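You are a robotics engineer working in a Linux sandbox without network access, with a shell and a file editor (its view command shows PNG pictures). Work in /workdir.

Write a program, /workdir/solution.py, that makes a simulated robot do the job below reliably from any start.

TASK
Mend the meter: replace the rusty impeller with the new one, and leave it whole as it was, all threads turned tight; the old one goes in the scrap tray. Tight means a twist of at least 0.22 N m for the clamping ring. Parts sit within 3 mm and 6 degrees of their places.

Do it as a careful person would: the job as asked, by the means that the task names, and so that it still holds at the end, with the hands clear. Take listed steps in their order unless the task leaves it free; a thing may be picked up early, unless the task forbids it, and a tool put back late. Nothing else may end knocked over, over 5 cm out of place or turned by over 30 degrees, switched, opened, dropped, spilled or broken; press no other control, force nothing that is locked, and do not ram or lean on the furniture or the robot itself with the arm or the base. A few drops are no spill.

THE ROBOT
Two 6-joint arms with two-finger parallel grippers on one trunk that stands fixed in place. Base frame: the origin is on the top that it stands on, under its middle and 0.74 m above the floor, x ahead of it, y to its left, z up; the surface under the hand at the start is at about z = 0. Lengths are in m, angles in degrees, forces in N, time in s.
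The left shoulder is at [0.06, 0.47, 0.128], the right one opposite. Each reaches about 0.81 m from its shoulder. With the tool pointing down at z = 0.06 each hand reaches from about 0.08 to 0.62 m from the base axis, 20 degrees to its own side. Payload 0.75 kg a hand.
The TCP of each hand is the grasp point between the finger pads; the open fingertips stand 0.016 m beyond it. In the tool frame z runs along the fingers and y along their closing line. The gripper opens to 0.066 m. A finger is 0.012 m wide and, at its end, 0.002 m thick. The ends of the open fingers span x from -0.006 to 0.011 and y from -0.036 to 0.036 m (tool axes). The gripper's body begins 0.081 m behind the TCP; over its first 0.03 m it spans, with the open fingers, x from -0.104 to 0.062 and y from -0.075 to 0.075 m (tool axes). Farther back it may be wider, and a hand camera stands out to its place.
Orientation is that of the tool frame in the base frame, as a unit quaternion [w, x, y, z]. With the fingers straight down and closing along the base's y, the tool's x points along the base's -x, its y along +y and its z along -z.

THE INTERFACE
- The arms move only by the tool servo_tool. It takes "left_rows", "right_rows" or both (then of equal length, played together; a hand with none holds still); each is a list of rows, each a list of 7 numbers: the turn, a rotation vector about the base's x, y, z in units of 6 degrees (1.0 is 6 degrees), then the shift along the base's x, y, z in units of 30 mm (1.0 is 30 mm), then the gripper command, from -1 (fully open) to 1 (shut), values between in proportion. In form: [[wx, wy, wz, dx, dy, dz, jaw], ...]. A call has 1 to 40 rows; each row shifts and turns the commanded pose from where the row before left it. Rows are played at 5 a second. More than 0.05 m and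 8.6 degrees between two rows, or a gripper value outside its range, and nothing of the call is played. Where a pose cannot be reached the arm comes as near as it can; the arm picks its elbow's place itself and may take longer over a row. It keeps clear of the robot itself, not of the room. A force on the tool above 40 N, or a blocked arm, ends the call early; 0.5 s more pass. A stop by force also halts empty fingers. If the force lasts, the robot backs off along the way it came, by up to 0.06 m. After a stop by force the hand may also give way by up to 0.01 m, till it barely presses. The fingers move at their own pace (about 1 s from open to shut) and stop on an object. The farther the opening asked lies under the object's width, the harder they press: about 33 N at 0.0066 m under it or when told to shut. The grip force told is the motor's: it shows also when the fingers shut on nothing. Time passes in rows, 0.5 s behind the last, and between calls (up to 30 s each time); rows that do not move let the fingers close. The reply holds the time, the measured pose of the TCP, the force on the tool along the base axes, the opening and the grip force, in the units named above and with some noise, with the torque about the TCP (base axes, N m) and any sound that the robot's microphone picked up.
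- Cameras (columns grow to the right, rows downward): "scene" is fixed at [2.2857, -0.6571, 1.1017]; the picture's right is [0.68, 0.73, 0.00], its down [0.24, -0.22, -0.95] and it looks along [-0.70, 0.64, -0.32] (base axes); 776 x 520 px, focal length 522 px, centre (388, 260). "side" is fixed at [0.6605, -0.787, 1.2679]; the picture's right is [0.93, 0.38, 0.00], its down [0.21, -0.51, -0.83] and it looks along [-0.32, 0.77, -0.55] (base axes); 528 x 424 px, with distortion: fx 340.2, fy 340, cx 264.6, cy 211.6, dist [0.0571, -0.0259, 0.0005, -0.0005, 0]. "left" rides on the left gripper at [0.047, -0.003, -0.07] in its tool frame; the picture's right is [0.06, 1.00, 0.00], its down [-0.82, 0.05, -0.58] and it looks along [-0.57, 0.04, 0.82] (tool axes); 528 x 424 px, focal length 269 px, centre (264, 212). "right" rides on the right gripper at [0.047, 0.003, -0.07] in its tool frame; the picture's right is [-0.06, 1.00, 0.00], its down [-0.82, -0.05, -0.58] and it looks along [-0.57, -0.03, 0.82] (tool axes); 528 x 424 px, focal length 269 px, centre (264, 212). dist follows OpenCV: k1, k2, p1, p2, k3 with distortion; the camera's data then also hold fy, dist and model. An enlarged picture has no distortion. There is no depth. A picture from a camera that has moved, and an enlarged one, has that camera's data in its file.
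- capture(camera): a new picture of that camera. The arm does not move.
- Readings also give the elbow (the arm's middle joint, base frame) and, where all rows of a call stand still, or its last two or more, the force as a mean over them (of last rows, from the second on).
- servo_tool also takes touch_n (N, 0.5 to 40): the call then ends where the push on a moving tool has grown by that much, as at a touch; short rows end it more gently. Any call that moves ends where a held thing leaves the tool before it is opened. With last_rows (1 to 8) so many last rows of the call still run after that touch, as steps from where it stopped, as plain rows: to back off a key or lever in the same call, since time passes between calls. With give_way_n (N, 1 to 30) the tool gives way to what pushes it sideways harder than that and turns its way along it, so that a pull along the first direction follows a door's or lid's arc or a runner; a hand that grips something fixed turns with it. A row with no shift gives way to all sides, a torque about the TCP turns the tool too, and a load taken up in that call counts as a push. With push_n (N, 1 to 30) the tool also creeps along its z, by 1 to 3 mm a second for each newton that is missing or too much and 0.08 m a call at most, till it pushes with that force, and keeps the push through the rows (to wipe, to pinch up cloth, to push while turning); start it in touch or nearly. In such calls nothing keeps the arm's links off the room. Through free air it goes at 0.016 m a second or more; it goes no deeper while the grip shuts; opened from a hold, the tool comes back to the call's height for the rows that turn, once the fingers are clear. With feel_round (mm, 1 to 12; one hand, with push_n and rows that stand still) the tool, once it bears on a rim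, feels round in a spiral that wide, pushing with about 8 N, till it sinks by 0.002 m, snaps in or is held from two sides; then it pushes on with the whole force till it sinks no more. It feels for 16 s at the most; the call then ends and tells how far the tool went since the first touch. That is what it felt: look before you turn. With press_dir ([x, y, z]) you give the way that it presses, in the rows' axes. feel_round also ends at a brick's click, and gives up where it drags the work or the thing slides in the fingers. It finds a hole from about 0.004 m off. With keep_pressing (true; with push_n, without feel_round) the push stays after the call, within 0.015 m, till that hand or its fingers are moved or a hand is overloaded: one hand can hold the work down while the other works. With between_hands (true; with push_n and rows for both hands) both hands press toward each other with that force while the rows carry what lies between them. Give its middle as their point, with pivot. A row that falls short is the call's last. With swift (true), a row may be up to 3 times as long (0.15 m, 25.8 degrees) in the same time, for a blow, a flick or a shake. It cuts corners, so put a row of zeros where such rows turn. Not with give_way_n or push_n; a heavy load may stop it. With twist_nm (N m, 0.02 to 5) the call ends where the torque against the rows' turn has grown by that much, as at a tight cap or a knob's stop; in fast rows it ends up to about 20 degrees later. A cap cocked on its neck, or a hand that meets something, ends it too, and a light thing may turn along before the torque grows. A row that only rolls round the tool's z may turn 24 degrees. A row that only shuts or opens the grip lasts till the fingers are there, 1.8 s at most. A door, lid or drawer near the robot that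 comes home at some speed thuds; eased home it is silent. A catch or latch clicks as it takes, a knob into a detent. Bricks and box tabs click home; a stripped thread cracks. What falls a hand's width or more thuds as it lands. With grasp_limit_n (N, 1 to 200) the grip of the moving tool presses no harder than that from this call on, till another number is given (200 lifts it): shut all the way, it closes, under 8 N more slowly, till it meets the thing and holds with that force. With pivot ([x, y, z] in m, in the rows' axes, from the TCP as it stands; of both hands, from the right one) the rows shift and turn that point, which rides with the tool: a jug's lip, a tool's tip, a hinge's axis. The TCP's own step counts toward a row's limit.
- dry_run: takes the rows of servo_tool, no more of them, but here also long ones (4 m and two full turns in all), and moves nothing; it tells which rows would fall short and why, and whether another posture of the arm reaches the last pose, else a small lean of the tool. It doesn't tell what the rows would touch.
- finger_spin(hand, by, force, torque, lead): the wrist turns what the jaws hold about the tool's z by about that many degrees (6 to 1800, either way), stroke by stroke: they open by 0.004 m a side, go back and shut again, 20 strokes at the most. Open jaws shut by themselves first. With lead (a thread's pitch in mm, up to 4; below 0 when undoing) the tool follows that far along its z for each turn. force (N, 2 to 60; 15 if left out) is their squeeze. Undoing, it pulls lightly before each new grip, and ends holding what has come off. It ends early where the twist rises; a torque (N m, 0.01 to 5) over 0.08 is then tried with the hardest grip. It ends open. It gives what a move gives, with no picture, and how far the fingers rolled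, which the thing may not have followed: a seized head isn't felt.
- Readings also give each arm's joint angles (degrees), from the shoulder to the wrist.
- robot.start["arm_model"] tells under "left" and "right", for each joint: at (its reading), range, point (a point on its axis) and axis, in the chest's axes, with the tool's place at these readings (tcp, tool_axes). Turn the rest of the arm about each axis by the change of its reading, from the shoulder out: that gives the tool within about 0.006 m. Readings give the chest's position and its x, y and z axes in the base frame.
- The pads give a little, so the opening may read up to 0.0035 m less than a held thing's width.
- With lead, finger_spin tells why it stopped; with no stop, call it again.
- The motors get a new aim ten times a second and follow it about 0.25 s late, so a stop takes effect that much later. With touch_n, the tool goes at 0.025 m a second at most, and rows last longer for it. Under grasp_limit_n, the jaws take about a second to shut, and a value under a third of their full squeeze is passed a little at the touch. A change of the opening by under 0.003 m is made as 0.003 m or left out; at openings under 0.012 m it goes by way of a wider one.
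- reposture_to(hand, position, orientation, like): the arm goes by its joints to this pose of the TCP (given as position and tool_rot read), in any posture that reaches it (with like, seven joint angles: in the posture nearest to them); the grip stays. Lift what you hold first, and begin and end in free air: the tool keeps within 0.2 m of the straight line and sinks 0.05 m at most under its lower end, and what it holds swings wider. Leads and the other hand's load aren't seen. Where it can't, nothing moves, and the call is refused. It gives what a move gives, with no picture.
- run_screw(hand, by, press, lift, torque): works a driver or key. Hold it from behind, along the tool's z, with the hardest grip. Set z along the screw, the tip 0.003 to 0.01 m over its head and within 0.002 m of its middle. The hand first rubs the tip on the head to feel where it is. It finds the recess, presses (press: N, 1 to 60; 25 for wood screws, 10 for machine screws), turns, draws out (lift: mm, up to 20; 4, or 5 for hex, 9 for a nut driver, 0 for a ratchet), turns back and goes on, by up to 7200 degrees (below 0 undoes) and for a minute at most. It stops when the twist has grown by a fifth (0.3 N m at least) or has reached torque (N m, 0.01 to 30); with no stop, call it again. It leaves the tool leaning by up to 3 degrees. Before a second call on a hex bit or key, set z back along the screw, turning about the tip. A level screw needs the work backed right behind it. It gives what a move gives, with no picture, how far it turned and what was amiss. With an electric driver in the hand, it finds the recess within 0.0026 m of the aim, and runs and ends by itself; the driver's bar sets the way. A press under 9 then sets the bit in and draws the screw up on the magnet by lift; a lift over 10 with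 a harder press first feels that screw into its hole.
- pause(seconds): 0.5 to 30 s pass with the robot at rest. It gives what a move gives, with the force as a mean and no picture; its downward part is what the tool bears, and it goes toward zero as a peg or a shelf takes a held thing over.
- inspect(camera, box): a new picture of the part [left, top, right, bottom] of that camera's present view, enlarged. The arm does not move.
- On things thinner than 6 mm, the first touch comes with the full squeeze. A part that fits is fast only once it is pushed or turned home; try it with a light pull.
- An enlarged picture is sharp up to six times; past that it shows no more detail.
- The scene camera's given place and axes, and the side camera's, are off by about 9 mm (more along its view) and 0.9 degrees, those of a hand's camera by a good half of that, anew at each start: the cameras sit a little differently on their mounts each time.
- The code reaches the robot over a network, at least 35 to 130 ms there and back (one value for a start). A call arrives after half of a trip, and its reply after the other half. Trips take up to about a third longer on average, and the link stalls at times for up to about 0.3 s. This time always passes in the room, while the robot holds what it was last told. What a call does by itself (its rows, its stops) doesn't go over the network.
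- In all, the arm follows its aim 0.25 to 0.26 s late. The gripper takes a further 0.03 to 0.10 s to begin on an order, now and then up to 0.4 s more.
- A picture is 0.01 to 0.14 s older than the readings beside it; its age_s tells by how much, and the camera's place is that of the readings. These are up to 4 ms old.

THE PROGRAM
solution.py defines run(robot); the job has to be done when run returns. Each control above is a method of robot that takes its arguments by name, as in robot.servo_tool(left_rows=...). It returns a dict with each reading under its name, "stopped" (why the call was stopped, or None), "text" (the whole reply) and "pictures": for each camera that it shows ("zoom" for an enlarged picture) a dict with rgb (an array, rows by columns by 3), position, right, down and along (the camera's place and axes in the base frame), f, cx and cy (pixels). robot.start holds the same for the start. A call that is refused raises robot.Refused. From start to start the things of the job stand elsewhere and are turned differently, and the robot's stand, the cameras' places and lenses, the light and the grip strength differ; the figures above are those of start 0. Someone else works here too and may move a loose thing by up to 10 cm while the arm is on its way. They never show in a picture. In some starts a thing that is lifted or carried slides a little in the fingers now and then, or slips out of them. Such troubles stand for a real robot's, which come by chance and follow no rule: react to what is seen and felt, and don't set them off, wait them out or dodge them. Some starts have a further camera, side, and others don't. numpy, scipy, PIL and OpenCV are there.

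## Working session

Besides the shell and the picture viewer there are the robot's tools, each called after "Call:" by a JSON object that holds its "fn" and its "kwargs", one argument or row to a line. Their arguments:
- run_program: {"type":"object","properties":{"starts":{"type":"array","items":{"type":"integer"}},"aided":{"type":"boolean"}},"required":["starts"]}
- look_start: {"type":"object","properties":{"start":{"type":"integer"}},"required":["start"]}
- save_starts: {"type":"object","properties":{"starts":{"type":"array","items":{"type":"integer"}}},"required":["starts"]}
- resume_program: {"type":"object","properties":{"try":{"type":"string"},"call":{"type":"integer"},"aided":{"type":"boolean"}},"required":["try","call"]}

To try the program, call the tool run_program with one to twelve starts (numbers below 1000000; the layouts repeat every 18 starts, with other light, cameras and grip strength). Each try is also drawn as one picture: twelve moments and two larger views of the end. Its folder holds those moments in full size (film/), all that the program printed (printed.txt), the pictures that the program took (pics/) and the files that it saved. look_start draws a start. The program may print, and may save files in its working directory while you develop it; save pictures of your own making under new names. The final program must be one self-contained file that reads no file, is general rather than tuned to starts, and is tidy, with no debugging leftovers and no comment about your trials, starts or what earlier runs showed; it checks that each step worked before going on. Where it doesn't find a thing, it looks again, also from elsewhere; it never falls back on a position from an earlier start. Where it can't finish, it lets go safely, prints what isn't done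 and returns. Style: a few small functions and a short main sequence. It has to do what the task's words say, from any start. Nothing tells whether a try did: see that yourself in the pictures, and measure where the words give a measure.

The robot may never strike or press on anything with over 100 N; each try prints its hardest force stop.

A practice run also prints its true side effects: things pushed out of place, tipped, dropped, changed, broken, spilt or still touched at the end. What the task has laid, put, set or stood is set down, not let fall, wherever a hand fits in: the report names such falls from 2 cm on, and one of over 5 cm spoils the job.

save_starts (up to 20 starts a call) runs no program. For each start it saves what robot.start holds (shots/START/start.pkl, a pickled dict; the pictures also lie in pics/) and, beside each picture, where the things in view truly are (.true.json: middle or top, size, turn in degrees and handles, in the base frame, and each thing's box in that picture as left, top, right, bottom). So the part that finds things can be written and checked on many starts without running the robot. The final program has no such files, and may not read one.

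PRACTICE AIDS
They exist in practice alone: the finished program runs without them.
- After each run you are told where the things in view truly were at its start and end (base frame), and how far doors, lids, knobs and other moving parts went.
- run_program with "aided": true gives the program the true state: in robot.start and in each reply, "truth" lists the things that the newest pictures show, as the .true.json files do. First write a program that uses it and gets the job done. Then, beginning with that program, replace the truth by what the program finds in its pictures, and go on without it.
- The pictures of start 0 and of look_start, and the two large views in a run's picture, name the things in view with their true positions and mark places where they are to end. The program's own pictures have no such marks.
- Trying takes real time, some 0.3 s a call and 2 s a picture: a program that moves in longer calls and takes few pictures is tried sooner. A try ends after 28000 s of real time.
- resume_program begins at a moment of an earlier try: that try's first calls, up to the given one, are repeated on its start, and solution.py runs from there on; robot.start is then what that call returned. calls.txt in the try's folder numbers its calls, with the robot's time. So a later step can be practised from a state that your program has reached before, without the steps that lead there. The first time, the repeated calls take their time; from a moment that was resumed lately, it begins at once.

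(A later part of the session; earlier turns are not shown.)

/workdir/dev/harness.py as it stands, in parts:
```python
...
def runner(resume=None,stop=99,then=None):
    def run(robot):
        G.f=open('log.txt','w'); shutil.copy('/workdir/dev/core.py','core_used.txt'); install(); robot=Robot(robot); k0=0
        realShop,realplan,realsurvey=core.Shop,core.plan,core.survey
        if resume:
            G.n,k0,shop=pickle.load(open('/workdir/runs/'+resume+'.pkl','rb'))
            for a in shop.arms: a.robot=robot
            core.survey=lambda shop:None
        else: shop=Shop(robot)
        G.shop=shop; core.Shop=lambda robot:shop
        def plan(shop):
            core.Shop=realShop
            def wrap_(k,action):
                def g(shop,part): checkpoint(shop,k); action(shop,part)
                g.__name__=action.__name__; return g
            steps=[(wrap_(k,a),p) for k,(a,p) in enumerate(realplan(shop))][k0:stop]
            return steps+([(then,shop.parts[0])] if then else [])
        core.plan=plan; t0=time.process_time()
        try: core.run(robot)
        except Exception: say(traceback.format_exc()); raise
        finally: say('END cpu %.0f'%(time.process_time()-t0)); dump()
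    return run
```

```bash
cd /workdir; awk '$1>=195' runs/023_start0/log.txt | grep -v "glide\|set_opening\|make_way\|CKPT" | cut -c1-190 | head -120
```

```text
 195  292.1       look 195 [ 3.4  0.6  3.2  0.   0.1 -0.1] 
 202  300.1   put left rusty impeller ([  9. 135.  56.] y91 t0.0)
 202  300.1    lower left ([  9. 135.  56.] y91 t0.0)
 206  304.4       look 206 [-0.5 -3.  -0.3  0.1 -0.2 -0.1] 
 206  304.4     FIT rusty impeller pic 206 [0.56 1.  ] step [ 0.9  0.2 -1.7 -0.   0.5 -0. ] err [-1.2 -5.5 -2.3] tilt 0.6/0 yaw 1/90.0
 206  304.4     FIT rusty impeller pic 206 [0.56 1.  ] step [ 0.3  0.2 -0.7  0.   0.   0. ] err [-1.5 -5.5 -1.3] tilt 0.5/0 yaw 1/90.0
 208  306.4       look 208 [-0.2 -0.9 -0.5  0.2 -0.1 -0. ] 
 208  306.4     FIT rusty impeller pic 208 [0.57 1.  ] step [-0.5  0.2  1.7 -0.   0.3  0. ] err [-2.3 -5.2 -0.2] tilt 0.3/0 yaw 1/90.0
 208  306.4     FIT rusty impeller pic 208 [0.57 1.  ] step [-0.8  0.2  1.9  0.   0.   0. ] err [-2.5 -5.2  0.1] tilt 0.4/0 yaw 1/90.0
 213  312.0    let_go left 0.045
 216  315.5    confirm left rusty impeller ([  9. 135.  56.] y91 t0.0)
 217  315.5       look 217 [ 0.6 -0.   0.4 -0.1  0.2  0.1] 
 217  315.5     FIT rusty impeller pic 217 [0.49 1.  ] step [ 1.2 -1.1 -0.1  0.5  0.7 -0. ] err [-1.  -5.8 -0.1] tilt 0.9/0 yaw 90/90.0
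 217  315.5  refit new impeller
 217  315.5   pick right new impeller ([243.5  -1.3  80. ] y-0 t0.0)
 222  324.8    take_hold right new impeller ([0. 0. 0.] y75 t0.0)
 226  331.1       look 226 [ 0.8  0.1  0.8  0.1  0.  -0.1] 
 226  331.1     FIT new impeller pic 226 [0.58 1.  ] step [ 0.8 -1.1  0.   0.   0.   0. ] err [ 0.8 -2.1  0. ] tilt 0.0/0 yaw -0/99.0
 231  335.2       look 231 [ 0.1  0.2 -0.6  0.   0.1  0.1] 
 231  335.2     FIT new impeller pic 231 [0.58 1.  ] step [0.1 0.  0.  0.  0.  0. ] err [ 0.9 -2.   0. ] tilt 0.0/0 yaw -0/99.0
 238  343.5   put right new impeller ([243.5  -1.3  80. ] y-0 t0.0)
 238  343.5    lower right ([243.5  -1.3  80. ] y-0 t0.0)
 241  346.2       look 241 [ 0.1 -0.7 -0.4 -0.   0.1  0.1] 
 241  346.2     FIT new impeller pic 241 [0.61 0.57] step [ 0.2 -0.  -0.5 -1.1  0.3  0. ] err [-0.5 -1.9 -1.4] tilt 1.4/0 yaw 75/99.0
 241  346.2     FIT new impeller pic 241 [0.59 0.54] step [-0.  -1.1  1.2  0.   0.   0. ] err [-0.5 -2.5  0.3] tilt 0.3/0 yaw 75/99.0
 245  350.0       look 245 [ 0.  -0.2  0.2  0.  -0.  -0. ] 
 245  350.0     FIT new impeller pic 245 [0.56 0.53] step [ 0.5  0.9 -1.4 -0.9  0.2  0. ] err [-0.8 -1.9 -0.8] tilt 0.6/0 yaw 75/99.0
 245  350.0     FIT new impeller pic 245 [0.55 0.5 ] step [ 0.4 -0.2  0.2  0.   0.   0. ] err [-0.8 -2.6  0.8] tilt 0.3/0 yaw 75/99.0
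 251  356.7    let_go right 0.045
 254  364.6    confirm right new impeller ([243.5  -1.3  80. ] y-0 t0.0)
 255  364.6       look 255 [ 0.1  0.1  0.3 -0.   0.  -0. ] 
 255  364.6     FIT new impeller pic 255 [0.58 1.  ] step [ 0.5  1.3  0.1 -0.1  0.5  0. ] err [-0.9 -2.3  0.1] tilt 0.5/0 yaw 0/99.0
 255  364.6  refit plate
 255  364.6   pick right plate ([243.5  -1.3  88. ] y91 t0.0)
 255  364.6    take_hold right plate ([0. 0. 0.] y-0 t0.0)
 261  371.9       look 261 [ 0.9  0.5  0.7 -0.  -0.   0. ] 
 261  371.9     FIT plate pic 261 [0.61 1.  ] step [ 0.3 -0.   0.   0.   0.   0. ] err [ 1.9 -2.7 -0. ] tilt 0.0/0 yaw 91/90.0
 266  376.2       look 266 [-0.1  0.1  0.  -0.  -0.  -0. ] 
 266  376.2     FIT plate pic 266 [0.56 1.  ] step [0.2 0.4 0.  0.  0.  0. ] err [ 2.1 -2.2 -0. ] tilt 0.0/0 yaw 91/90.0
 273  384.7   put right plate ([243.5  -1.3  88. ] y91 t0.0)
 273  384.7    lower right ([243.5  -1.3  88. ] y91 t0.0)
 276  388.1       look 276 [ 0.  -0.6 -0.3  0.   0.   0. ] 
 276  388.1     FIT plate pic 276 [0.51 1.  ] step [ 0.1 -0.4 -1.7  0.1  0.  -0. ] err [-1.8  0.2 -2.9] tilt 0.3/0 yaw 90/90.0
 276  388.1     FIT plate pic 276 [0.51 1.  ] step [ 0.1 -0.3 -1.8  0.   0.   0. ] err [-1.8  0.2 -3. ] tilt 0.4/0 yaw 90/90.0
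 280  391.7       look 280 [-0.   0.   0.1  0.   0.  -0. ] 
 280  391.7     FIT plate pic 280 [0.54 1.  ] step [-0.  -0.1  0.2  0.1  0.  -0. ] err [-1.3 -0.7 -2.9] tilt 0.1/0 yaw 90/90.0
 280  391.7     FIT plate pic 280 [0.54 1.  ] step [-0.  -0.1  0.3  0.   0.   0. ] err [-1.3 -0.7 -2.8] tilt 0.1/0 yaw 90/90.0
 285  397.5    let_go right 0.045
 288  400.9    confirm right plate ([243.5  -1.3  88. ] y91 t0.0)
 289  400.9       look 289 [-0.  -0.2  0.   0.  -0.   0. ] 
 289  400.9     FIT plate pic 289 [0.68 1.  ] step [-0.9 -1.1 -1.8  3.2 -1.3 -0. ] err [-1.4 -0.4 -1.7] tilt 3.5/2 yaw 91/90.0
 289  400.9  refit ring
 289  400.9   pick right ring ([243.5  -1.3  77. ] y91 t0.0)
 289  400.9    take_hold right ring ([0. 0. 0.] y-165 t0.0)
 294  407.0       look 294 [-0.6  0.7  0.6 -0.  -0.1 -0. ] 
 294  407.0     FIT ring pic 294 [0.47 1.  ] step [ 0.1 -0.2  0.   0.   0.   0. ] err [-1.7  0.9  0. ] tilt 0.0/0 yaw -145/29.0
 299  411.4       look 299 [ 0.  -0.2 -0.1  0.   0.1  0. ] 
 299  411.4     FIT ring pic 299 [0.44 1.  ] step [ 0.1 -0.3  0.   0.   0.   0. ] err [-1.5  0.6  0. ] tilt 0.0/0 yaw -145/29.0
 306  419.5   put right ring ([243.5  -1.3  77. ] y91 t0.0)
 306  419.5    lower right ([243.5  -1.3  82. ] y23 t0.0)
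 309  426.0       look 309 [-0.3 -1.  -0.2  0.1 -0.1 -0. ] 
 309  426.0     FIT ring pic 309 [0.36 0.96] step [-0.   0.5  0.7  0.5 -0.6 -0. ] err [-1.5 -0.4  0.2] tilt 0.8/0 yaw -141/-161.0
 309  426.0     FIT ring pic 309 [0.36 0.95] step [-0.2  0.1  0.1  0.   0.   0. ] err [-1.9 -1.  -0.4] tilt 0.0/0 yaw -141/-161.0
 313  430.2       look 313 [ 0.4  0.3 -0.  -0.   0.1 -0. ] 
 313  430.2     FIT ring pic 313 [0.41 0.96] step [ 0.4  0.6  1.3  1.1 -1.4  0. ] err [-0.2 -0.5  1. ] tilt 1.6/0 yaw -141/-162.0
 313  430.2     FIT ring pic 313 [0.4  0.96] step [0.2 0.4 0.5 0.  0.  0. ] err [-0.7 -0.9  0.1] tilt 0.2/0 yaw -141/-162.0
 317  435.0    screw_on right ring
 319  451.4       roll r -5.233 0.08727 p[243.9   0.3  79.5] wr-149 F[-1.4 -3.7  1.9] T0.22 w57.4
 319  451.4     let_go right
 322  454.4     take_hold right ring ([0. 0. 0.] y128 t0.0) 0.1148
 326  465.0        look 326 [-0.2 -0.6  0.1  0.  -0.  -0. ] 
 333  487.8       roll r -5.234 0.08727 p[244.5  -1.9  78.8] wr-150 F[-0.5 -3.3  3.1] T0.18 w57.4
 333  487.8     let_go right
 336  490.9     take_hold right ring ([0. 0. 0.] y128 t0.0) 0.113
 340  501.4        look 340 [ 0.1  0.2 -0.1  0.  -0.   0. ] 
 347  524.1       roll r -5.24 0.08727 p[244.5  -0.9  78.5] wr-150 F[-0.5  0.4  3.7] T0.15 w56.5
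 347  524.1     let_go right
 350  527.3     take_hold right ring ([0. 0. 0.] y128 t0.0) 0.1141
 354  538.0        look 354 [-0.3  0.3  0.  -0.  -0.  -0.1] 
 360  552.8      !! stopped in row 37 (right hand): the torque grew by the amount asked; the commanded pose is now the measured one | heard None
 360  552.8       roll r -5.232 0.08727 p[242.7  -1.6  73.9] wr-31 F[1.6 4.5 0. ] T-0.56 w56.5
 361  553.6       roll r -0.02618 p[242.7  -1.6  73.9] wr-31 F[-1.  -2.4 -1.1] T0.17 w56.5
 362  554.3       roll r -0.02618 p[242.7  -1.6  73.9] wr-32 F[-1.6 -5.5 -2. ] T0.5 w56.5
 363  555.1       roll r -0.02618 p[242.7  -1.6  73.9] wr-33 F[ 0.1 -2.2 -1.3] T0.51 w56.5
 364  555.8       roll r -0.02618 p[242.7  -1.6  73.9] wr-35 F[-0.5 -3.1 -1.8] T0.55 w56.5
 365  556.6       roll r -0.02618 p[242.7  -1.6  73.9] wr-36 F[2.5 3.2 0.2] T0.52 w56.5
 366  557.3       roll r -0.02618 p[242.7  -1.5  73.9] wr-37 F[ 0.7 -2.6 -1.1] T0.5 w56.5
 367  558.1       roll r -0.02618 p[242.8  -1.5  73.9] wr-39 F[ 0.3 -3.5 -1. ] T0.64 w56.5
 367  558.1    let_go right 0.045
 370  561.4    confirm right ring ([243.5  -1.3  77. ] y91 t0.0)
 371  561.4       look 371 [ 0.2 -1.   0.   0.1  0.1  0. ] 
 371  561.4     FIT ring pic 371 [0.48 1.  ] step [ 0.   0.   0.5 -1.9  0.   0. ] err [-1.5 -1.6  0.5] tilt 1.9/0 yaw 91/-163.0
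 371  561.4  refit register
 371  561.4   pick right register ([243.5  -1.3  97. ] y91 t0.0)
 371  561.4    take_hold right register ([0. 0. 0.] y-30 t0.0)
 376  567.2       look 376 [ 0.2  0.6  0.5  0.   0.  -0. ] 
 376  567.2     FIT register pic 376 [0.69 1.  ] step [0.2 0.4 0.  0.  0.  1. ] err [ 0.3 -0.4  0. ] tilt 0.0/0 yaw 91/92.0
 381  571.5       look 381 [-0.1  0.3 -0.1 -0.  -0.1  0. ] 
 381  571.5     FIT register pic 381 [0.66 1.  ] step [-0.2  0.2  0.   0.   0.   0.5] err [ 0.1 -0.2  0. ] tilt 0.0/0 yaw 91/92.0
 388  579.9   put right register ([243.5  -1.3  97. ] y91 t0.0)
 388  579.9    lower right ([243.5  -1.3  97. ] y91 t0.0)
 391  582.6       look 391 [-0.5 -0.5  0.1 -0.  -0.1  0. ] 
 391  582.6     FIT register pic 391 [0.6 1. ] step [-0.2 -0.3 -0.3  0.5 -0.3 30. ] err [-2.2 -1.4 -0.7] tilt 0.6/0 yaw 90/91.0
 391  582.6     FIT register pic 391 [0.6 1. ] step [-0.2 -0.  -0.4 -0.1  0.4 30.5] err [-2.3 -1.3 -0.8] tilt 0.7/0 yaw 91/91.0
 395  586.0       look 395 [ 0.6 -0.5 -0.2  0.1  0.1  0. ] 
 395  586.0     FIT register pic 395 [0.65 1.  ] step [-0.1 -0.3  0.6  0.8 -0.3 30. ] err [-1.2 -1.3 -0.5] tilt 0.4/0 yaw 90/91.0
 395  586.0     FIT register pic 395 [0.64 1.  ] step [-0.2 -0.2  0.7  0.3  0.1 30.5] err [-1.4 -1.2 -0.4] tilt 0.7/0 yaw 90/91.0
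 399  590.7    let_go right 0.045
 402  594.3    confirm right register ([243.5  -1.3  97. ] y91 t0.0)
 403  594.3       look 403 [-0.6  0.8 -0.2 -0.1 -0.2 -0. ] 
 403  594.3     FIT register pic 403 [0.69 1.  ] step [-0.   0.5  1.1 -0.  -0.2  0. ] err [-1.2 -1.6  1.1] tilt 0.2/0 yaw 90/91.0
 403  594.3  refit hood
 403  594.3   pick right hood ([243.5  -1.3 100. ] y91 t0.0)
 403  594.3    take_hold right hood ([0. 0. 0.] y-30 t0.0)
 407  598.3       look 407 [-0.3 -0.1  0.4  0.1  0.1  0. ] 
 407  598.3     FIT hood pic 407 [0.74 1.  ] step [-0.1  0.3  0.   0.   0.   0. ] err [-2.   0.7  0. ] tilt 0.0/0 yaw 91/90.0
 411  602.4       look 411 [-0.1 -0.1 -0.1  0.  -0.   0. ] 
 411  602.4     FIT hood pic 411 [0.76 1.  ] step [ 0.  -0.1  0.   0.   0.   0. ] err [-2.   0.7  0. ] tilt 0.0/0 yaw 91/90.0
 418  610.8   put right hood ([243.5  -1.3 100. ] y91 t0.0)
 418  610.8    lower right ([243.5  -1.3 100. ] y91 t0.0)
```

View /workdir/runs/023_start5/film.png

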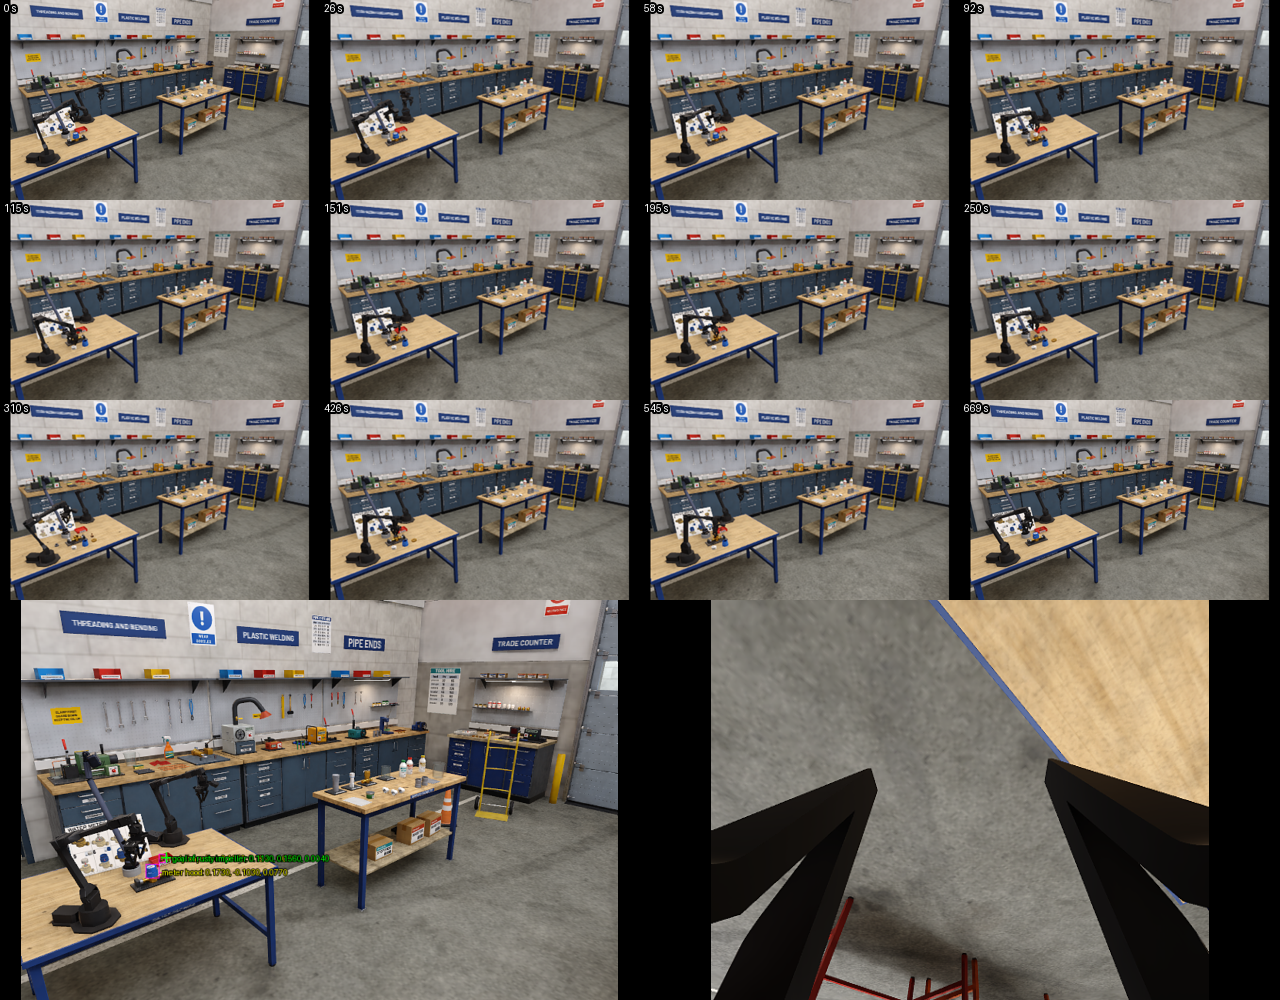

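```bash
cd /workdir; ls -la --time-style=full-iso runs/023_start0/core_used.txt runs/023_start0/views.pkl runs/023_start5/core_used.txt runs/023_start5/views.pkl | cut -c24-; tail -n 22 runs/023_start0/log.txt | cut -c1-170; grep "rusty" runs/023_start0/log.txt | head -3 | cut -c1-100; du -sh runs/023_start0; sed -i "s/say('END cpu %.0f'%(time.process_time()-t0))/say('END cpu %.0f rss %d'%(time.process_time()-t0,__import__('resource').getrusage(0).ru_maxrss>>10))/" dev/harness.py
```

```text
t  56431 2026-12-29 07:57:32.832549311 +0000 runs/023_start0/core_used.txt
t  91105 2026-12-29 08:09:48.272448162 +0000 runs/023_start0/views.pkl
t  56431 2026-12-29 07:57:32.829148059 +0000 runs/023_start5/core_used.txt
t 100531 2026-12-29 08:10:05.779622570 +0000 runs/023_start5/views.pkl
 430  623.1       glide r miss [ 0.  -0.   0.8 -0.6  0.3 -0.2] p[243.3  -1.4 100.3] wr-8 F[1.1 5.7 9.6] T0.12 w54.1
 431  624.1       glide r miss [-0.2 -0.   5.8  0.3 -0.  -0.2] p[243.2  -1.3 100.3] wr-8 F[ 2.8 10.   5.1] T-0.03 w54.1
 431  624.1    snap_on right
 432  625.0       press r 12 p[243.1  -1.6 100.2] wr-8 F[ 1.4  5.5 16.3] T-0.02 w54.1
 433  626.0       press r 16 p[243.1  -1.5 100.2] wr-8 F[-3.4 -9.7 11.4] T0.0 w54.1
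 434  626.9      !! None | heard snap
 434  626.9       press r 20 p[242.8  -2.   99.3] wr-9 F[-1.  -1.9 22.3] T-0.09 w54.1
 434  626.9    let_go right 0.045
 435  628.1       set_opening r 0.066 p[245.7  -5.5  93.1] wr-8 F[ 1.8  1.9 21.8] T0.05 w65.8
 436  629.4       glide r miss [ 1.9  8.8 14.2  2.3 -0.9  0.1] p[247.6   3.3 127.3] wr-8 F[-1.  -1.2 -5.2] T-0.01 w66.0
 437  630.2       glide r miss [-1.9  0.4  1.4  0.1  0.1  0. ] p[243.8  -5.  139.5] wr-9 F[ 0.2 -0.3 -5.5] T0.01 w66.0
 437  630.2    confirm right hood ([243.5  -1.3 100. ] y91 t0.0)
 438  630.2       look 438 [ 0.2 -0.1 -0.2  0.  -0.  -0. ] 
 438  630.2     FIT hood pic 438 [0.67 1.  ] step [ 0.2 -0.3  0.4 -0.  -0.   0. ] err [-1.5 -1.6  0.4] tilt 0.0/0 yaw 90/90.0
 438  630.2  PRINT The meter is mended.
 438  630.2  make_way
 439  631.9     glide r miss [-0.  -0.2  0.2 -0.1 -0.1  0.1] p[244.   -5.2 159.5] wr-8 F[-1.3 -2.8 -5.9] T-0.03 w66.0
 440  633.9     glide r miss [-17.4 -45.2  -0.3  -0.1   0.2  -0.1] p[226.6 -50.3 319.7] wr-9 F[ 5.5 14.9  8.2] T0.08 w66.0
 441  637.3     glide r miss [-20.8   1.5 -17.3   0.    0.1   0.2] p[ 279.2 -448.5  302.7] wr-1 F[-1.7  1.  -3. ] T-0.11 w66.0
 442  638.1     glide r miss [ 3.9 -0.7 -6.3  0.2  1.2 -0.4] p[ 303.9 -450.7  313.7] wr-0 F[-6.4  1.2 -7.4] T-0.12 w66.0
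 443  638.8     glide r miss [ 2.8 -1.2 -0.2 -0.1  0.4 -0.2] p[ 302.8 -451.2  319.8] wr0 F[-0.3 -0.2 -5.9] T0.02 w66.0
 443  638.8  END cpu 45
 185  274.2  scrap rusty impeller
 185  274.2   pick left rusty impeller ([  9. 135.  56.] y91 t0.0)
 190  282.7    take_hold left rusty impeller ([0. 0. 0.] y-90 t0.0)
272M	runs/023_start0
```

Call:
{"fn": "run_program", "kwargs": {
  "starts": [1,2,3,4,6,7,8,9],
  "aided": true
}}

```text
start 1: the program ran to its end; ended at 686 s after 495 calls; force stops 1, the hardest at 42 N; side effects: none; picture: runs/024_start1/film.png
truly, at the start (base frame, m): new impeller middle [0.129, -0.061, 0.025], turned -60.0 degrees; meter register middle [0.245, 0.0, 0.087], turned 90.0 degrees; meter hood middle [0.245, 0.0, 0.077], turned 90.0 degrees; scrap top [0.02, 0.14, 0.004], turned 90.0 degrees; scrap tray middle [0.02, 0.14, 0.015], turned 90.0 degrees
truly, at the end (base frame, m): new impeller middle [0.245, -0.001, 0.053], turned -59.0 degrees; sealing plate middle [0.245, 0.0, 0.07], turned 91.0 degrees; meter register middle [0.245, 0.0, 0.087], turned 91.0 degrees; meter hood middle [0.245, 0.0, 0.077], turned 89.0 degrees; rusty impeller middle [0.012, 0.139, 0.029], turned 90.0 degrees; scrap top [0.02, 0.14, 0.004], turned 90.0 degrees
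Trying again: the right hand stopped in row 1 (right hand): the force on the tool passed its limit at 42 N (the readings are from after the stop); the commanded pose is now the measured one
The meter is mended.

start 2: the program ran to its end; ended at 717 s after 490 calls; force stops 0; side effects: none; picture: runs/024_start2/film.png
truly, at the start (base frame, m): new impeller middle [0.15, -0.16, 0.025], turned 50.0 degrees; meter register middle [0.244, 0.032, 0.087], turned 135.0 degrees; meter hood middle [0.244, 0.032, 0.077], turned 135.0 degrees; scrap top [0.151, -0.028, 0.004], turned 135.0 degrees; scrap tray middle [0.151, -0.028, 0.015], turned 135.0 degrees
truly, at the end (base frame, m): meter register middle [0.243, 0.032, 0.087], turned 135.0 degrees; meter hood middle [0.244, 0.032, 0.077], turned 135.0 degrees; rusty impeller middle [0.15, -0.024, 0.029], turned 135.0 degrees; scrap top [0.151, -0.028, 0.004], turned 135.0 degrees
Trying again: the plate does not stand upright
The meter is mended.

start 3: the program ran to its end; ended at 679 s after 451 calls; force stops 0; side effects: none; picture: runs/024_start3/film.png
truly, at the start (base frame, m): new impeller middle [0.149, -0.082, 0.025], turned 137.0 degrees; meter register middle [0.245, 0.0, 0.087], turned 90.0 degrees; meter hood middle [0.245, 0.0, 0.077], turned 90.0 degrees; scrap top [0.02, 0.14, 0.004], turned 90.0 degrees; scrap tray middle [0.02, 0.14, 0.015], turned 90.0 degrees
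truly, at the end (base frame, m): new impeller middle [0.244, 0.0, 0.053], turned 135.0 degrees; meter register middle [0.245, 0.0, 0.087], turned 92.0 degrees; meter hood middle [0.245, 0.0, 0.077], turned 92.0 degrees; rusty impeller middle [0.011, 0.142, 0.029], turned 90.0 degrees; scrap top [0.02, 0.14, 0.004], turned 90.0 degrees
Trying again: the hood does not go down
The meter is mended.

start 4: the program ran to its end; ended at 685 s after 451 calls; force stops 0; side effects: none; picture: runs/024_start4/film.png
truly, at the start (base frame, m): new impeller middle [0.123, -0.055, 0.025], turned 176.0 degrees; meter register middle [0.245, 0.0, 0.087], turned 90.0 degrees; meter hood middle [0.245, 0.0, 0.077], turned 90.0 degrees; scrap top [0.02, 0.14, 0.004], turned 90.0 degrees; scrap tray middle [0.02, 0.14, 0.015], turned 90.0 degrees
truly, at the end (base frame, m): new impeller middle [0.245, 0.0, 0.053], turned 179.0 degrees; meter register middle [0.245, 0.0, 0.087], turned 90.0 degrees; meter hood middle [0.245, 0.0, 0.077], turned 89.0 degrees; rusty impeller middle [0.01, 0.142, 0.029], turned 82.0 degrees; scrap top [0.02, 0.14, 0.004], turned 90.0 degrees
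The meter is mended.

start 6: the program ran to its end; ended at 636 s after 431 calls; force stops 0; side effects: none; picture: runs/024_start6/film.png
truly, at the start (base frame, m): new impeller middle [0.124, -0.029, 0.025], turned 13.0 degrees; meter register middle [0.245, 0.05, 0.087], turned 90.0 degrees; meter hood middle [0.245, 0.05, 0.077], turned 90.0 degrees; scrap top [0.02, 0.19, 0.004], turned 90.0 degrees; scrap tray middle [0.02, 0.19, 0.015], turned 90.0 degrees
truly, at the end (base frame, m): new impeller middle [0.245, 0.05, 0.053], turned 13.0 degrees; meter register middle [0.245, 0.049, 0.087], turned 90.0 degrees; meter hood middle [0.245, 0.05, 0.077], turned 89.0 degrees; rusty impeller middle [0.012, 0.19, 0.029], turned 88.0 degrees; scrap top [0.02, 0.19, 0.004], turned 90.0 degrees
The meter is mended.

start 7: the program ran to its end; ended at 920 s after 704 calls; force stops 0; side effects: none; picture: runs/024_start7/film.png
truly, at the start (base frame, m): new impeller middle [0.141, -0.071, 0.025], turned 142.0 degrees; meter register middle [0.245, 0.0, 0.087], turned 90.0 degrees; meter hood middle [0.245, 0.0, 0.077], turned 90.0 degrees; scrap top [0.02, 0.14, 0.004], turned 90.0 degrees; scrap tray middle [0.02, 0.14, 0.015], turned 90.0 degrees
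truly, at the end (base frame, m): new impeller middle [0.245, 0.0, 0.053], turned 142.0 degrees; sealing plate middle [0.245, 0.0, 0.07], turned 69.0 degrees; meter register middle [0.247, -0.193, 0.013], turned 92.0 degrees; clamping ring middle [0.17, 0.013, 0.014], turned -142.0 degrees; meter hood middle [0.384, -0.063, 0.027], turned 90.0 degrees; rusty impeller middle [0.011, 0.139, 0.029], turned 90.0 degrees; scrap top [0.02, 0.14, 0.004], turned 90.0 degrees
Trying again: the fingers missed the ring
Trying again: the fingers missed the ring
Trying again: the fingers missed the ring
Trying again: the fingers missed the ring
Trying again: the fingers missed the ring
Trying again: the fingers missed the ring
Stopped: the ring could not be moved. Not done: refit ring, refit register, refit hood

start 8: the program ran to its end; ended at 715 s after 526 calls; force stops 0; side effects: none; picture: runs/024_start8/film.png
truly, at the start (base frame, m): new impeller middle [0.146, -0.039, 0.025], turned -76.0 degrees; meter register middle [0.18, -0.244, 0.087], turned -45.0 degrees; meter hood middle [0.18, -0.244, 0.077], turned -45.0 degrees; scrap top [0.438, -0.184, 0.004], turned -45.0 degrees; scrap tray middle [0.438, -0.184, 0.015], turned -45.0 degrees
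truly, at the end (base frame, m): new impeller middle [0.18, -0.245, 0.053], turned -75.0 degrees; meter register middle [0.18, -0.244, 0.087], turned -46.0 degrees; meter hood middle [0.18, -0.244, 0.077], turned -45.0 degrees; rusty impeller middle [0.445, -0.182, 0.029], turned -45.0 degrees; scrap top [0.438, -0.184, 0.004], turned -45.0 degrees; scrap tray middle [0.438, -0.184, 0.015], turned -45.0 degrees
Trying again: the new impeller is not in its seat
Trying again: the plate is not in its seat
The meter is mended.

start 9: the program ran to its end; ended at 666 s after 449 calls; force stops 0; side effects: none; picture: runs/024_start9/film.png
truly, at the start (base frame, m): new impeller middle [0.025, -0.224, 0.025], turned -89.0 degrees; meter register middle [0.245, 0.0, 0.087], turned 90.0 degrees; meter hood middle [0.245, 0.0, 0.077], turned 90.0 degrees; scrap top [0.02, 0.14, 0.004], turned 90.0 degrees; scrap tray middle [0.02, 0.14, 0.015], turned 90.0 degrees
truly, at the end (base frame, m): new impeller middle [0.245, 0.0, 0.053], turned -90.0 degrees; meter register middle [0.246, -0.001, 0.087], turned 90.0 degrees; meter hood middle [0.245, 0.0, 0.077], turned 90.0 degrees; rusty impeller middle [0.011, 0.14, 0.029], turned 90.0 degrees; scrap top [0.02, 0.14, 0.004], turned 90.0 degrees
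The meter is mended.
```

```bash
cd /workdir; for s in 1 2 3 4 6 7 8 9; do echo "== $s"; grep -h "\*\*\|XX\|END\|UNLOC\|NOFIT\|heard [^N]" runs/024_start$s/log.txt | grep -v "heard pop\|heard snap" | cut -c1-150 | head -8; done
```

```text
== 1
 444  624.4      XX Mishap the right hand stopped in row 1 (right hand): the force on the tool passed its limit at 42 N (the readings are from after t
 495  685.8  END cpu 52 rss 317
== 2
 288  418.0     XX Mishap the plate does not stand upright
 490  717.2  END cpu 54 rss 323
== 3
 426  648.9     XX Mishap the hood does not go down
 430  652.0       ** TILTED hood [0.243, -0.005, 0.154] 14
 451  678.7  END cpu 50 rss 308
== 4
 451  685.0  END cpu 48 rss 312
== 6
 431  636.3  END cpu 51 rss 307
== 7
 557  712.3        ** TILTED ring [0.17, 0.013, 0.014] 167
 562  718.5      XX Mishap the fingers missed the ring
 585  744.9      XX Mishap the fingers missed the ring
 610  781.3      XX Mishap the fingers missed the ring
 635  817.7      XX Mishap the fingers missed the ring
 660  854.1      XX Mishap the fingers missed the ring
 685  890.4      XX Mishap the fingers missed the ring
 700  908.2   XX Trouble the ring could not be moved
== 8
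 251  342.9     XX Mishap the new impeller is not in its seat
 327  429.2     XX Mishap the plate is not in its seat
 526  714.7  END cpu 57 rss 358
== 9
 449  666.0  END cpu 51 rss 309
```

```bash
cd /workdir; n=$(grep -n "XX" runs/024_start7/log.txt | head -1 | cut -d: -f1); sed -n "$((n-62)),$((n+3))p" runs/024_start7/log.txt | cut -c1-175
```

```text
 504  657.9       roll r -0.02618 p[245.7  -0.7  84.8] wr-96 F[-0.1 -0.4  6. ] T0.14 w21.1
 505  658.7       roll r -0.02618 p[245.8  -0.8  85. ] wr-98 F[2.1 4.4 8.4] T0.23 w21.1
 506  659.5       roll r -0.02618 p[245.8  -0.7  85. ] wr-100 F[ -4.5 -12.    0.2] T0.13 w21.1
 507  660.4       roll r -0.02618 p[245.8  -0.6  85. ] wr-101 F[2.5 5.5 7.9] T0.21 w21.1
 508  661.2       roll r -0.02618 p[245.9  -0.8  85. ] wr-102 F[-3.  -7.4  1.9] T0.16 w21.1
 509  662.0       roll r -0.02618 p[246.   -0.8  85. ] wr-104 F[1.4 0.1 5.7] T0.21 w21.1
 510  662.8       roll r -0.02618 p[246.1  -0.8  85. ] wr-106 F[-0.5 -0.3  5.5] T0.2 w21.1
 511  663.7       roll r -0.02618 p[246.1  -0.8  84.9] wr-107 F[3.3 5.8 8.7] T0.22 w21.1
 512  664.5       roll r -0.02618 p[246.2  -0.8  84.9] wr-109 F[2.8 6.1 6.6] T0.17 w21.1
 513  665.4       roll r -0.02618 p[246.2  -0.8  85. ] wr-110 F[-0.3 -0.6  5.4] T0.2 w21.1
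 514  666.2       roll r -0.02618 p[246.3  -0.9  84.9] wr-111 F[2.6 5.8 9.4] T0.19 w21.1
 515  667.1       roll r -0.02618 p[246.3  -0.9  84.9] wr-113 F[-1.7 -4.6  1.7] T0.15 w21.1
 516  667.9       roll r -0.02618 p[246.3  -0.8  84.9] wr-114 F[-0.7 -5.9  3. ] T0.13 w21.1
 517  668.8       roll r -0.02618 p[246.3  -0.7  84.9] wr-116 F[-1.9 -5.3  3.1] T0.1 w21.1
 518  669.6       roll r -0.02618 p[246.3  -0.5  84.8] wr-117 F[2.8 5.7 6.7] T0.15 w21.1
 519  670.4       roll r -0.02618 p[246.2  -0.4  84.8] wr-119 F[-1.5 -7.6  1. ] T0.13 w21.1
 520  671.5       roll r -0.02618 p[246.4  -0.3  84.8] wr-120 F[2.8 5.1 8. ] T0.2 w21.1
 521  672.3       roll r -0.02618 p[246.3  -0.3  84.8] wr-122 F[ 0.5 -0.2  3.3] T0.15 w21.1
 522  673.1       roll r -0.02618 p[246.4  -0.3  84.8] wr-124 F[0.7 1.2 4.7] T0.18 w21.1
 523  674.0       roll r -0.02618 p[246.5  -0.3  84.8] wr-125 F[-1.1 -5.5  2.9] T0.12 w21.1
 524  674.8       roll r -0.02618 p[246.6  -0.4  84.7] wr-126 F[-2.4 -5.7  3.6] T0.15 w21.1
 525  675.6       roll r -0.02618 p[246.5  -0.4  84.7] wr-128 F[0.8 1.1 4.8] T0.18 w21.1
 526  676.5       roll r -0.02618 p[246.6  -0.4  84.7] wr-130 F[1.  2.8 4.2] T0.18 w21.1
 527  677.3       roll r -0.02618 p[246.6  -0.5  84.7] wr-131 F[-1.1 -3.2  2.7] T0.15 w21.1
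 528  678.1       roll r -0.02618 p[246.7  -0.6  84.7] wr-132 F[ 1.1 -0.6  2.8] T0.16 w21.1
 529  678.9       roll r -0.02618 p[246.8  -0.6  84.7] wr-134 F[0.3 1.3 4.2] T0.13 w21.1
 530  679.7       roll r -0.02618 p[246.9  -0.6  84.7] wr-135 F[4.  7.3 8.7] T0.22 w21.1
 531  680.6       roll r -0.02618 p[246.9  -0.6  84.7] wr-137 F[1.4 2.2 4.6] T0.14 w21.1
 532  681.5       roll r -0.02618 p[247.   -0.5  84.7] wr-139 F[1.  0.9 5. ] T0.14 w21.1
 533  682.3       roll r -0.02618 p[247.1  -0.4  84.7] wr-140 F[ 0.6 -2.2  4.4] T0.15 w21.1
 534  683.2       roll r -0.02618 p[247.1  -0.3  84.7] wr-141 F[-0.3 -1.7  2.8] T0.14 w21.1
 535  684.0       roll r -0.02618 p[247.1  -0.3  84.7] wr-143 F[ 0.5 -1.4  5. ] T0.13 w21.1
 536  684.8       roll r -0.02618 p[247.1  -0.2  84.7] wr-144 F[ 1.3 -0.1  3.7] T0.1 w21.1
 537  685.7       roll r -0.02618 p[247.2  -0.2  84.7] wr-146 F[1.6 1.7 2.4] T0.09 w21.1
 538  686.5       roll r -0.02618 p[247.3  -0.3  84.6] wr-147 F[0.3 0.4 3.8] T0.15 w21.1
 539  687.3       roll r -0.02618 p[247.4  -0.4  84.6] wr-149 F[-0.1 -4.2  2. ] T0.14 w21.1
 540  688.1       roll r -0.02618 p[247.5  -0.5  84.6] wr-151 F[-2.1 -5.5  0.3] T0.12 w21.1
 541  689.1       roll r -0.02618 p[247.6  -0.6  84.6] wr-152 F[3.1 5.9 7.2] T0.23 w21.1
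 542  689.9       roll r -0.02618 p[247.7  -0.6  84.6] wr-153 F[1.6 4.1 4.7] T0.21 w21.1
 543  690.7       roll r -0.02618 p[247.7  -0.7  84.6] wr-155 F[-1.2 -4.7  1.6] T0.15 w21.1
 544  691.6       roll r -0.02618 p[247.8  -0.7  84.7] wr-156 F[1.5 4.3 4.3] T0.15 w21.1
 545  692.5       roll r -0.02618 p[247.9  -0.7  84.7] wr-158 F[2.4 5.2 3.2] T0.13 w21.1
 546  693.3       roll r -0.02618 p[247.9  -0.7  84.7] wr-159 F[2.9 4.9 6. ] T0.16 w21.1
 547  694.2       roll r -0.02618 p[248.   -0.8  84.4] wr-161 F[3.  3.6 4.5] T0.17 w21.1
 548  695.0       roll r -0.02618 p[248.   -0.8  84.4] wr-162 F[2.5 3.6 3.9] T0.14 w21.1
 549  695.8       roll r -0.02618 p[248.   -0.7  84.4] wr-164 F[2.2 2.8 4.3] T0.16 w21.1
 550  696.7       roll r -0.02618 p[248.   -0.6  84.4] wr-165 F[2.2 2.4 3.9] T0.13 w21.1
 550  696.7     let_go right
 551  698.8        set_opening r 0.066 p[248.1   0.1  84.7] wr-166 F[1.6 4.8 0.7] T-0.05 w65.9
 552  700.0        glide r miss [-1.3  0.1 -4.5 -0.6  0.3  0. ] p[246.9   0.2 100.1] wr-166 F[ 0.7  2.1 -5.4] T0.03 w65.9
 553  700.8        glide r miss [ 0.3  0.9 -0.6  0.6  0.1 -0.4] p[248.4   1.  119. ] wr-166 F[ 1.   0.5 -5.4] T0.09 w65.9
 553  700.8     take_hold right ring ([0. 0. 0.] y128 t0.0) 0.119
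 553  700.8        set_opening r 0.066 p[248.4   1.  119. ] wr-166 F[ 1.   0.5 -5.4] T0.09 w65.9
 555  711.4        glide r miss [-3.1 -2.3 -1.1 -0.5 -1.2  0. ] p[244.7  -5.6 117.9] wr150 F[-0.4  1.9 -2.9] T-0.13 w65.9
 556  712.3        glide r miss [-0.5  0.1 -0.3  0.2  0.1  0.3] p[247.3  -3.2 113.8] wr150 F[ -4.6 -11.2  -1.7] T-0.1 w65.9
 557  712.3        ** TILTED ring [0.17, 0.013, 0.014] 167
 557  712.3        look 557 [ 0.2 -0.3 -0.   0.  -0.  -0. ] 
 558  713.8        glide r miss [-0.7 -1.  -0.8 -0.1  0.4  0.2] p[247.1  -4.3  98. ] wr150 F[ 1.  -0.9  1.9] T0.11 w65.9
 559  714.8        glide r miss [ 0.4 -0.7  0.4 -0.2  0.2  0.2] p[248.2  -4.   89.4] wr150 F[-0.9  0.2  2.9] T0.04 w65.9
 560  716.0        glide r miss [ 1.4 -0.8  0.2 -0.1  0.4 -0. ] p[249.2  -4.1  84.3] wr150 F[ 0.2 -0.1  2.9] T0.06 w65.9
 561  717.0        glide r miss [ 1.2 -0.7 -0.5 -0.1  0.4 -0.2] p[249.1  -4.   78.7] wr150 F[0.5 0.1 2.9] T0.1 w65.9
 562  718.5        set_opening r 0 p[249.1  -3.8  77.8] wr150 F[3.4 4.9 6.7] T0.02 w50.3
 562  718.5      XX Mishap the fingers missed the ring
 562  718.5   PRINT Trying again: the fingers missed the ring
 562  718.5   recover right ring
 563  720.5      set_opening r 0.066 p[249.1  -3.9  77.7] wr150 F[1.1 1.6 0.3] T0.04 w65.9
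```

```bash
cd /workdir; n=$(grep -n "screw_on" runs/024_start7/log.txt | head -1 | cut -d: -f1); sed -n "$((n-26)),$((n+36))p" runs/024_start7/log.txt | cut -c1-185 | grep -v "roll r -0.02618.*w21"; cat runs/024_start7/calls.txt | grep -i "thud\|left the\|slip" | head
```

```text
 307  447.7       look 307 [-0.7  1.4  0.3 -0.5 -0.1 -0.1] 
 307  447.7     FIT ring pic 307 [0.42 1.  ] step [0.1 0.2 0.  0.  0.  0. ] err [ 0.2 -3.3  0. ] tilt 0.0/0 yaw -145/31.0
 308  449.5       glide r miss [-0.7 -0.8  0.8 -0.3 -0.1 -0.2] p[ 362.5 -181.1   34.9] wr22 F[-1.   0.7  3. ] T-0.01 w65.9
 309  450.8       glide r miss [-0.1 -0.3 -1.4 -0.4  0.1 -0.1] p[ 363.  -180.6   25.1] wr22 F[-2.1 -1.3  2.2] T-0.04 w65.9
 310  451.8       glide r miss [ 0.1  0.5  0.   0.   0.1 -0.1] p[ 363.2 -179.8   22.8] wr22 F[0.7 1.1 3.7] T-0.07 w65.9
 311  452.6       glide r miss [-0.1 -0.2  0.7  0.   0.1 -0.1] p[ 363.  -180.5   19.7] wr22 F[-0.3  0.9  3.7] T-0.07 w65.9
 312  454.4       set_opening r 0 p[ 362.9 -180.6   19.2] wr22 F[-2.2 -0.8  4.6] T-0.04 w56.6
 313  455.6      glide r miss [ 2.3  1.9  2.7  0.5 -0.6  0.1] p[ 365.3 -178.7   42. ] wr22 F[ 0.1  0.7 -6.2] T0.04 w56.6
 314  457.0      glide r miss [ 0.2 -0.7 -0.1 -0.1 -0.1  0.2] p[ 363.1 -181.2  130.9] wr22 F[ 1.4  1.2 -5.7] T0.08 w56.6
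 314  457.0   put right ring ([247.8  -3.3  77. ] y90 t0.0)
 314  457.0    lower right ([247.8  -3.3  82. ] y8 t0.0)
 315  462.1       glide r miss [ 0.4 -1.4 -4.6 -0.6  0.1 -0.6] p[248.5  -4.5 126.4] wr149 F[ -5.1 -12.5  -3.3] T-0.09 w56.6
 316  462.9       glide r miss [ 0.5  0.6 -0.7 -0.4  0.1  0.1] p[248.6  -2.5 130.5] wr150 F[ 1.7  1.9 -5.1] T-0.15 w56.6
 317  462.9       look 317 [ 1.1 -1.1 -0.8  0.1  0.2 -0.1] 
 317  462.9     FIT ring pic 317 [0.33 0.94] step [-0.2 -1.2  0.6  0.2 -0.3  0. ] err [ 4.7 -4.  -0.6] tilt 0.0/0 yaw -142/-176.0
 317  462.9     FIT ring pic 317 [0.33 0.94] step [-0.2 -1.2  0.6  0.   0.   0. ] err [ 4.6 -4.1 -0.6] tilt 0.4/0 yaw -142/-176.0
 318  464.9       glide r miss [ 0.4 -2.1  3.1 -0.   0.2  0.2] p[248.7  -4.  122.3] wr150 F[3.1 5.2 1.3] T-0.06 w56.6
 319  466.4       glide r miss [ 0.9 -0.4  0.3  0.2  0.   0.3] p[249.2  -2.3 114.2] wr150 F[ 1.  -0.5  2.9] T0.09 w56.6
 320  467.4       glide r miss [ 0.6 -0.9 -0.1  0.1  0.2 -0.1] p[248.8  -2.7 108.5] wr150 F[-0.2  1.7  2.7] T0.15 w56.6
 321  467.4       look 321 [-0.5  0.   0.9  0.  -0.1 -0. ] 
 321  467.4     FIT ring pic 321 [0.39 0.97] step [ 0.4 -0.4  0.6  1.1 -1.4 -0. ] err [ 4.2 -3.8  0.2] tilt 1.7/0 yaw -142/-176.0
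 321  467.4     FIT ring pic 321 [0.39 0.98] step [ 0.1 -0.5 -0.2  0.   0.   0. ] err [ 3.6 -4.2 -0.5] tilt 0.2/0 yaw -142/-176.0
 322  469.4       glide r miss [-0.1  0.5  0.4  0.1  0.1 -0.2] p[248.7  -1.5  95.9] wr150 F[0.1 0.1 2. ] T0.08 w56.6
 323  470.6       glide r miss [-0.4 -0.1 -1.4  0.2  0.  -0.2] p[248.3  -2.1  87.2] wr150 F[1.3 2.1 2.4] T0.05 w56.6
 324  471.6       glide r miss [-0.4  0.2  2.8  0.3  0.1 -0.2] p[248.3  -1.8  84.6] wr150 F[-0.2  2.   8.2] T-0.04 w56.6
 325  472.7       glide r miss [ 0.3  0.7  7.7  0.5 -0.2 -0. ] p[249.   -1.3  84.4] wr150 F[2.1 6.  8.3] T-0.2 w56.6
 325  472.7    screw_on right ring
 327  494.6       roll r -5.236 0.08727 p[252.8  -3.   83.9] wr-149 F[ -2.5 -10.8   0.4] T0.11 w56.6
 327  494.6     let_go right
 328  496.6        set_opening r 0.066 p[253.2  -2.9  83.9] wr-149 F[1.4 2.8 1.1] T0.01 w65.9
 329  497.9        glide r miss [-0.8  2.6 -6.4  0.   0.4 -0.1] p[252.4  -0.3  97.5] wr-150 F[-0.6 -2.3 -3.6] T0.12 w65.9
 330  498.8        glide r miss [-2.4  1.4 -0.3  0.   0.2 -0. ] p[250.8  -1.5 118.6] wr-150 F[-1.7 -2.4 -4.3] T-0.05 w65.9
 330  498.8     take_hold right ring ([0. 0. 0.] y128 t0.0) 0.1186
 330  498.8        set_opening r 0.066 p[250.8  -1.5 118.6] wr-150 F[-1.7 -2.4 -4.3] T-0.05 w65.9
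 332  508.7        glide r miss [ 0.5 -4.6 -4.  -1.1  0.5 -0.6] p[248.3  -7.9 114.6] wr150 F[ 0.9 -0.2 -1.4] T-0.08 w65.9
 333  509.5        glide r miss [ 1.4  0.   0.5 -0.1 -0.1  0. ] p[249.2  -3.3 116.1] wr150 F[-0.6 -1.9 -4.6] T-0.13 w65.9
 334  509.5        look 334 [ 0.1  0.2 -0.3 -0.1  0.1  0. ] 
 335  511.0        glide r miss [-1.9 -4.2 -5.  -0.8  0.1  0.3] p[245.9  -7.5  95.8] wr150 F[0.5 0.9 2.2] T-0.03 w65.9
 336  512.1        glide r miss [-0.7  0.9 -0.6 -0.7  0.2  0.3] p[247.1  -2.4  90.1] wr150 F[ -4.7 -10.6  -0.6] T-0.01 w65.9
 337  513.1        glide r miss [-0.9  0.2 -2.4 -0.1  0.1  0.2] p[246.9  -3.1  83.3] wr150 F[ 5.2 12.5 -0.7] T0.08 w65.9
 338  513.9        glide r miss [-0.8  1.2 -0.   0.4  0.1  0.1] p[247.   -2.1  80.6] wr150 F[2.  5.7 1.9] T0.05 w65.9
 339  519.8        set_opening r 0 p[245.3  -1.   80.6] wr149 F[1.6 2.5 0.6] T0.1 w58.5
 340  520.8      !! stopped in row 2 (right hand): the torque grew by the amount asked; the commanded pose is now the measured one | heard None
 340  520.8       roll r -5.225 0.08727 p[250.1  -2.2  85.3] wr149 F[ 1.5 -0.8  1.7] T-0.08 w21.5
```

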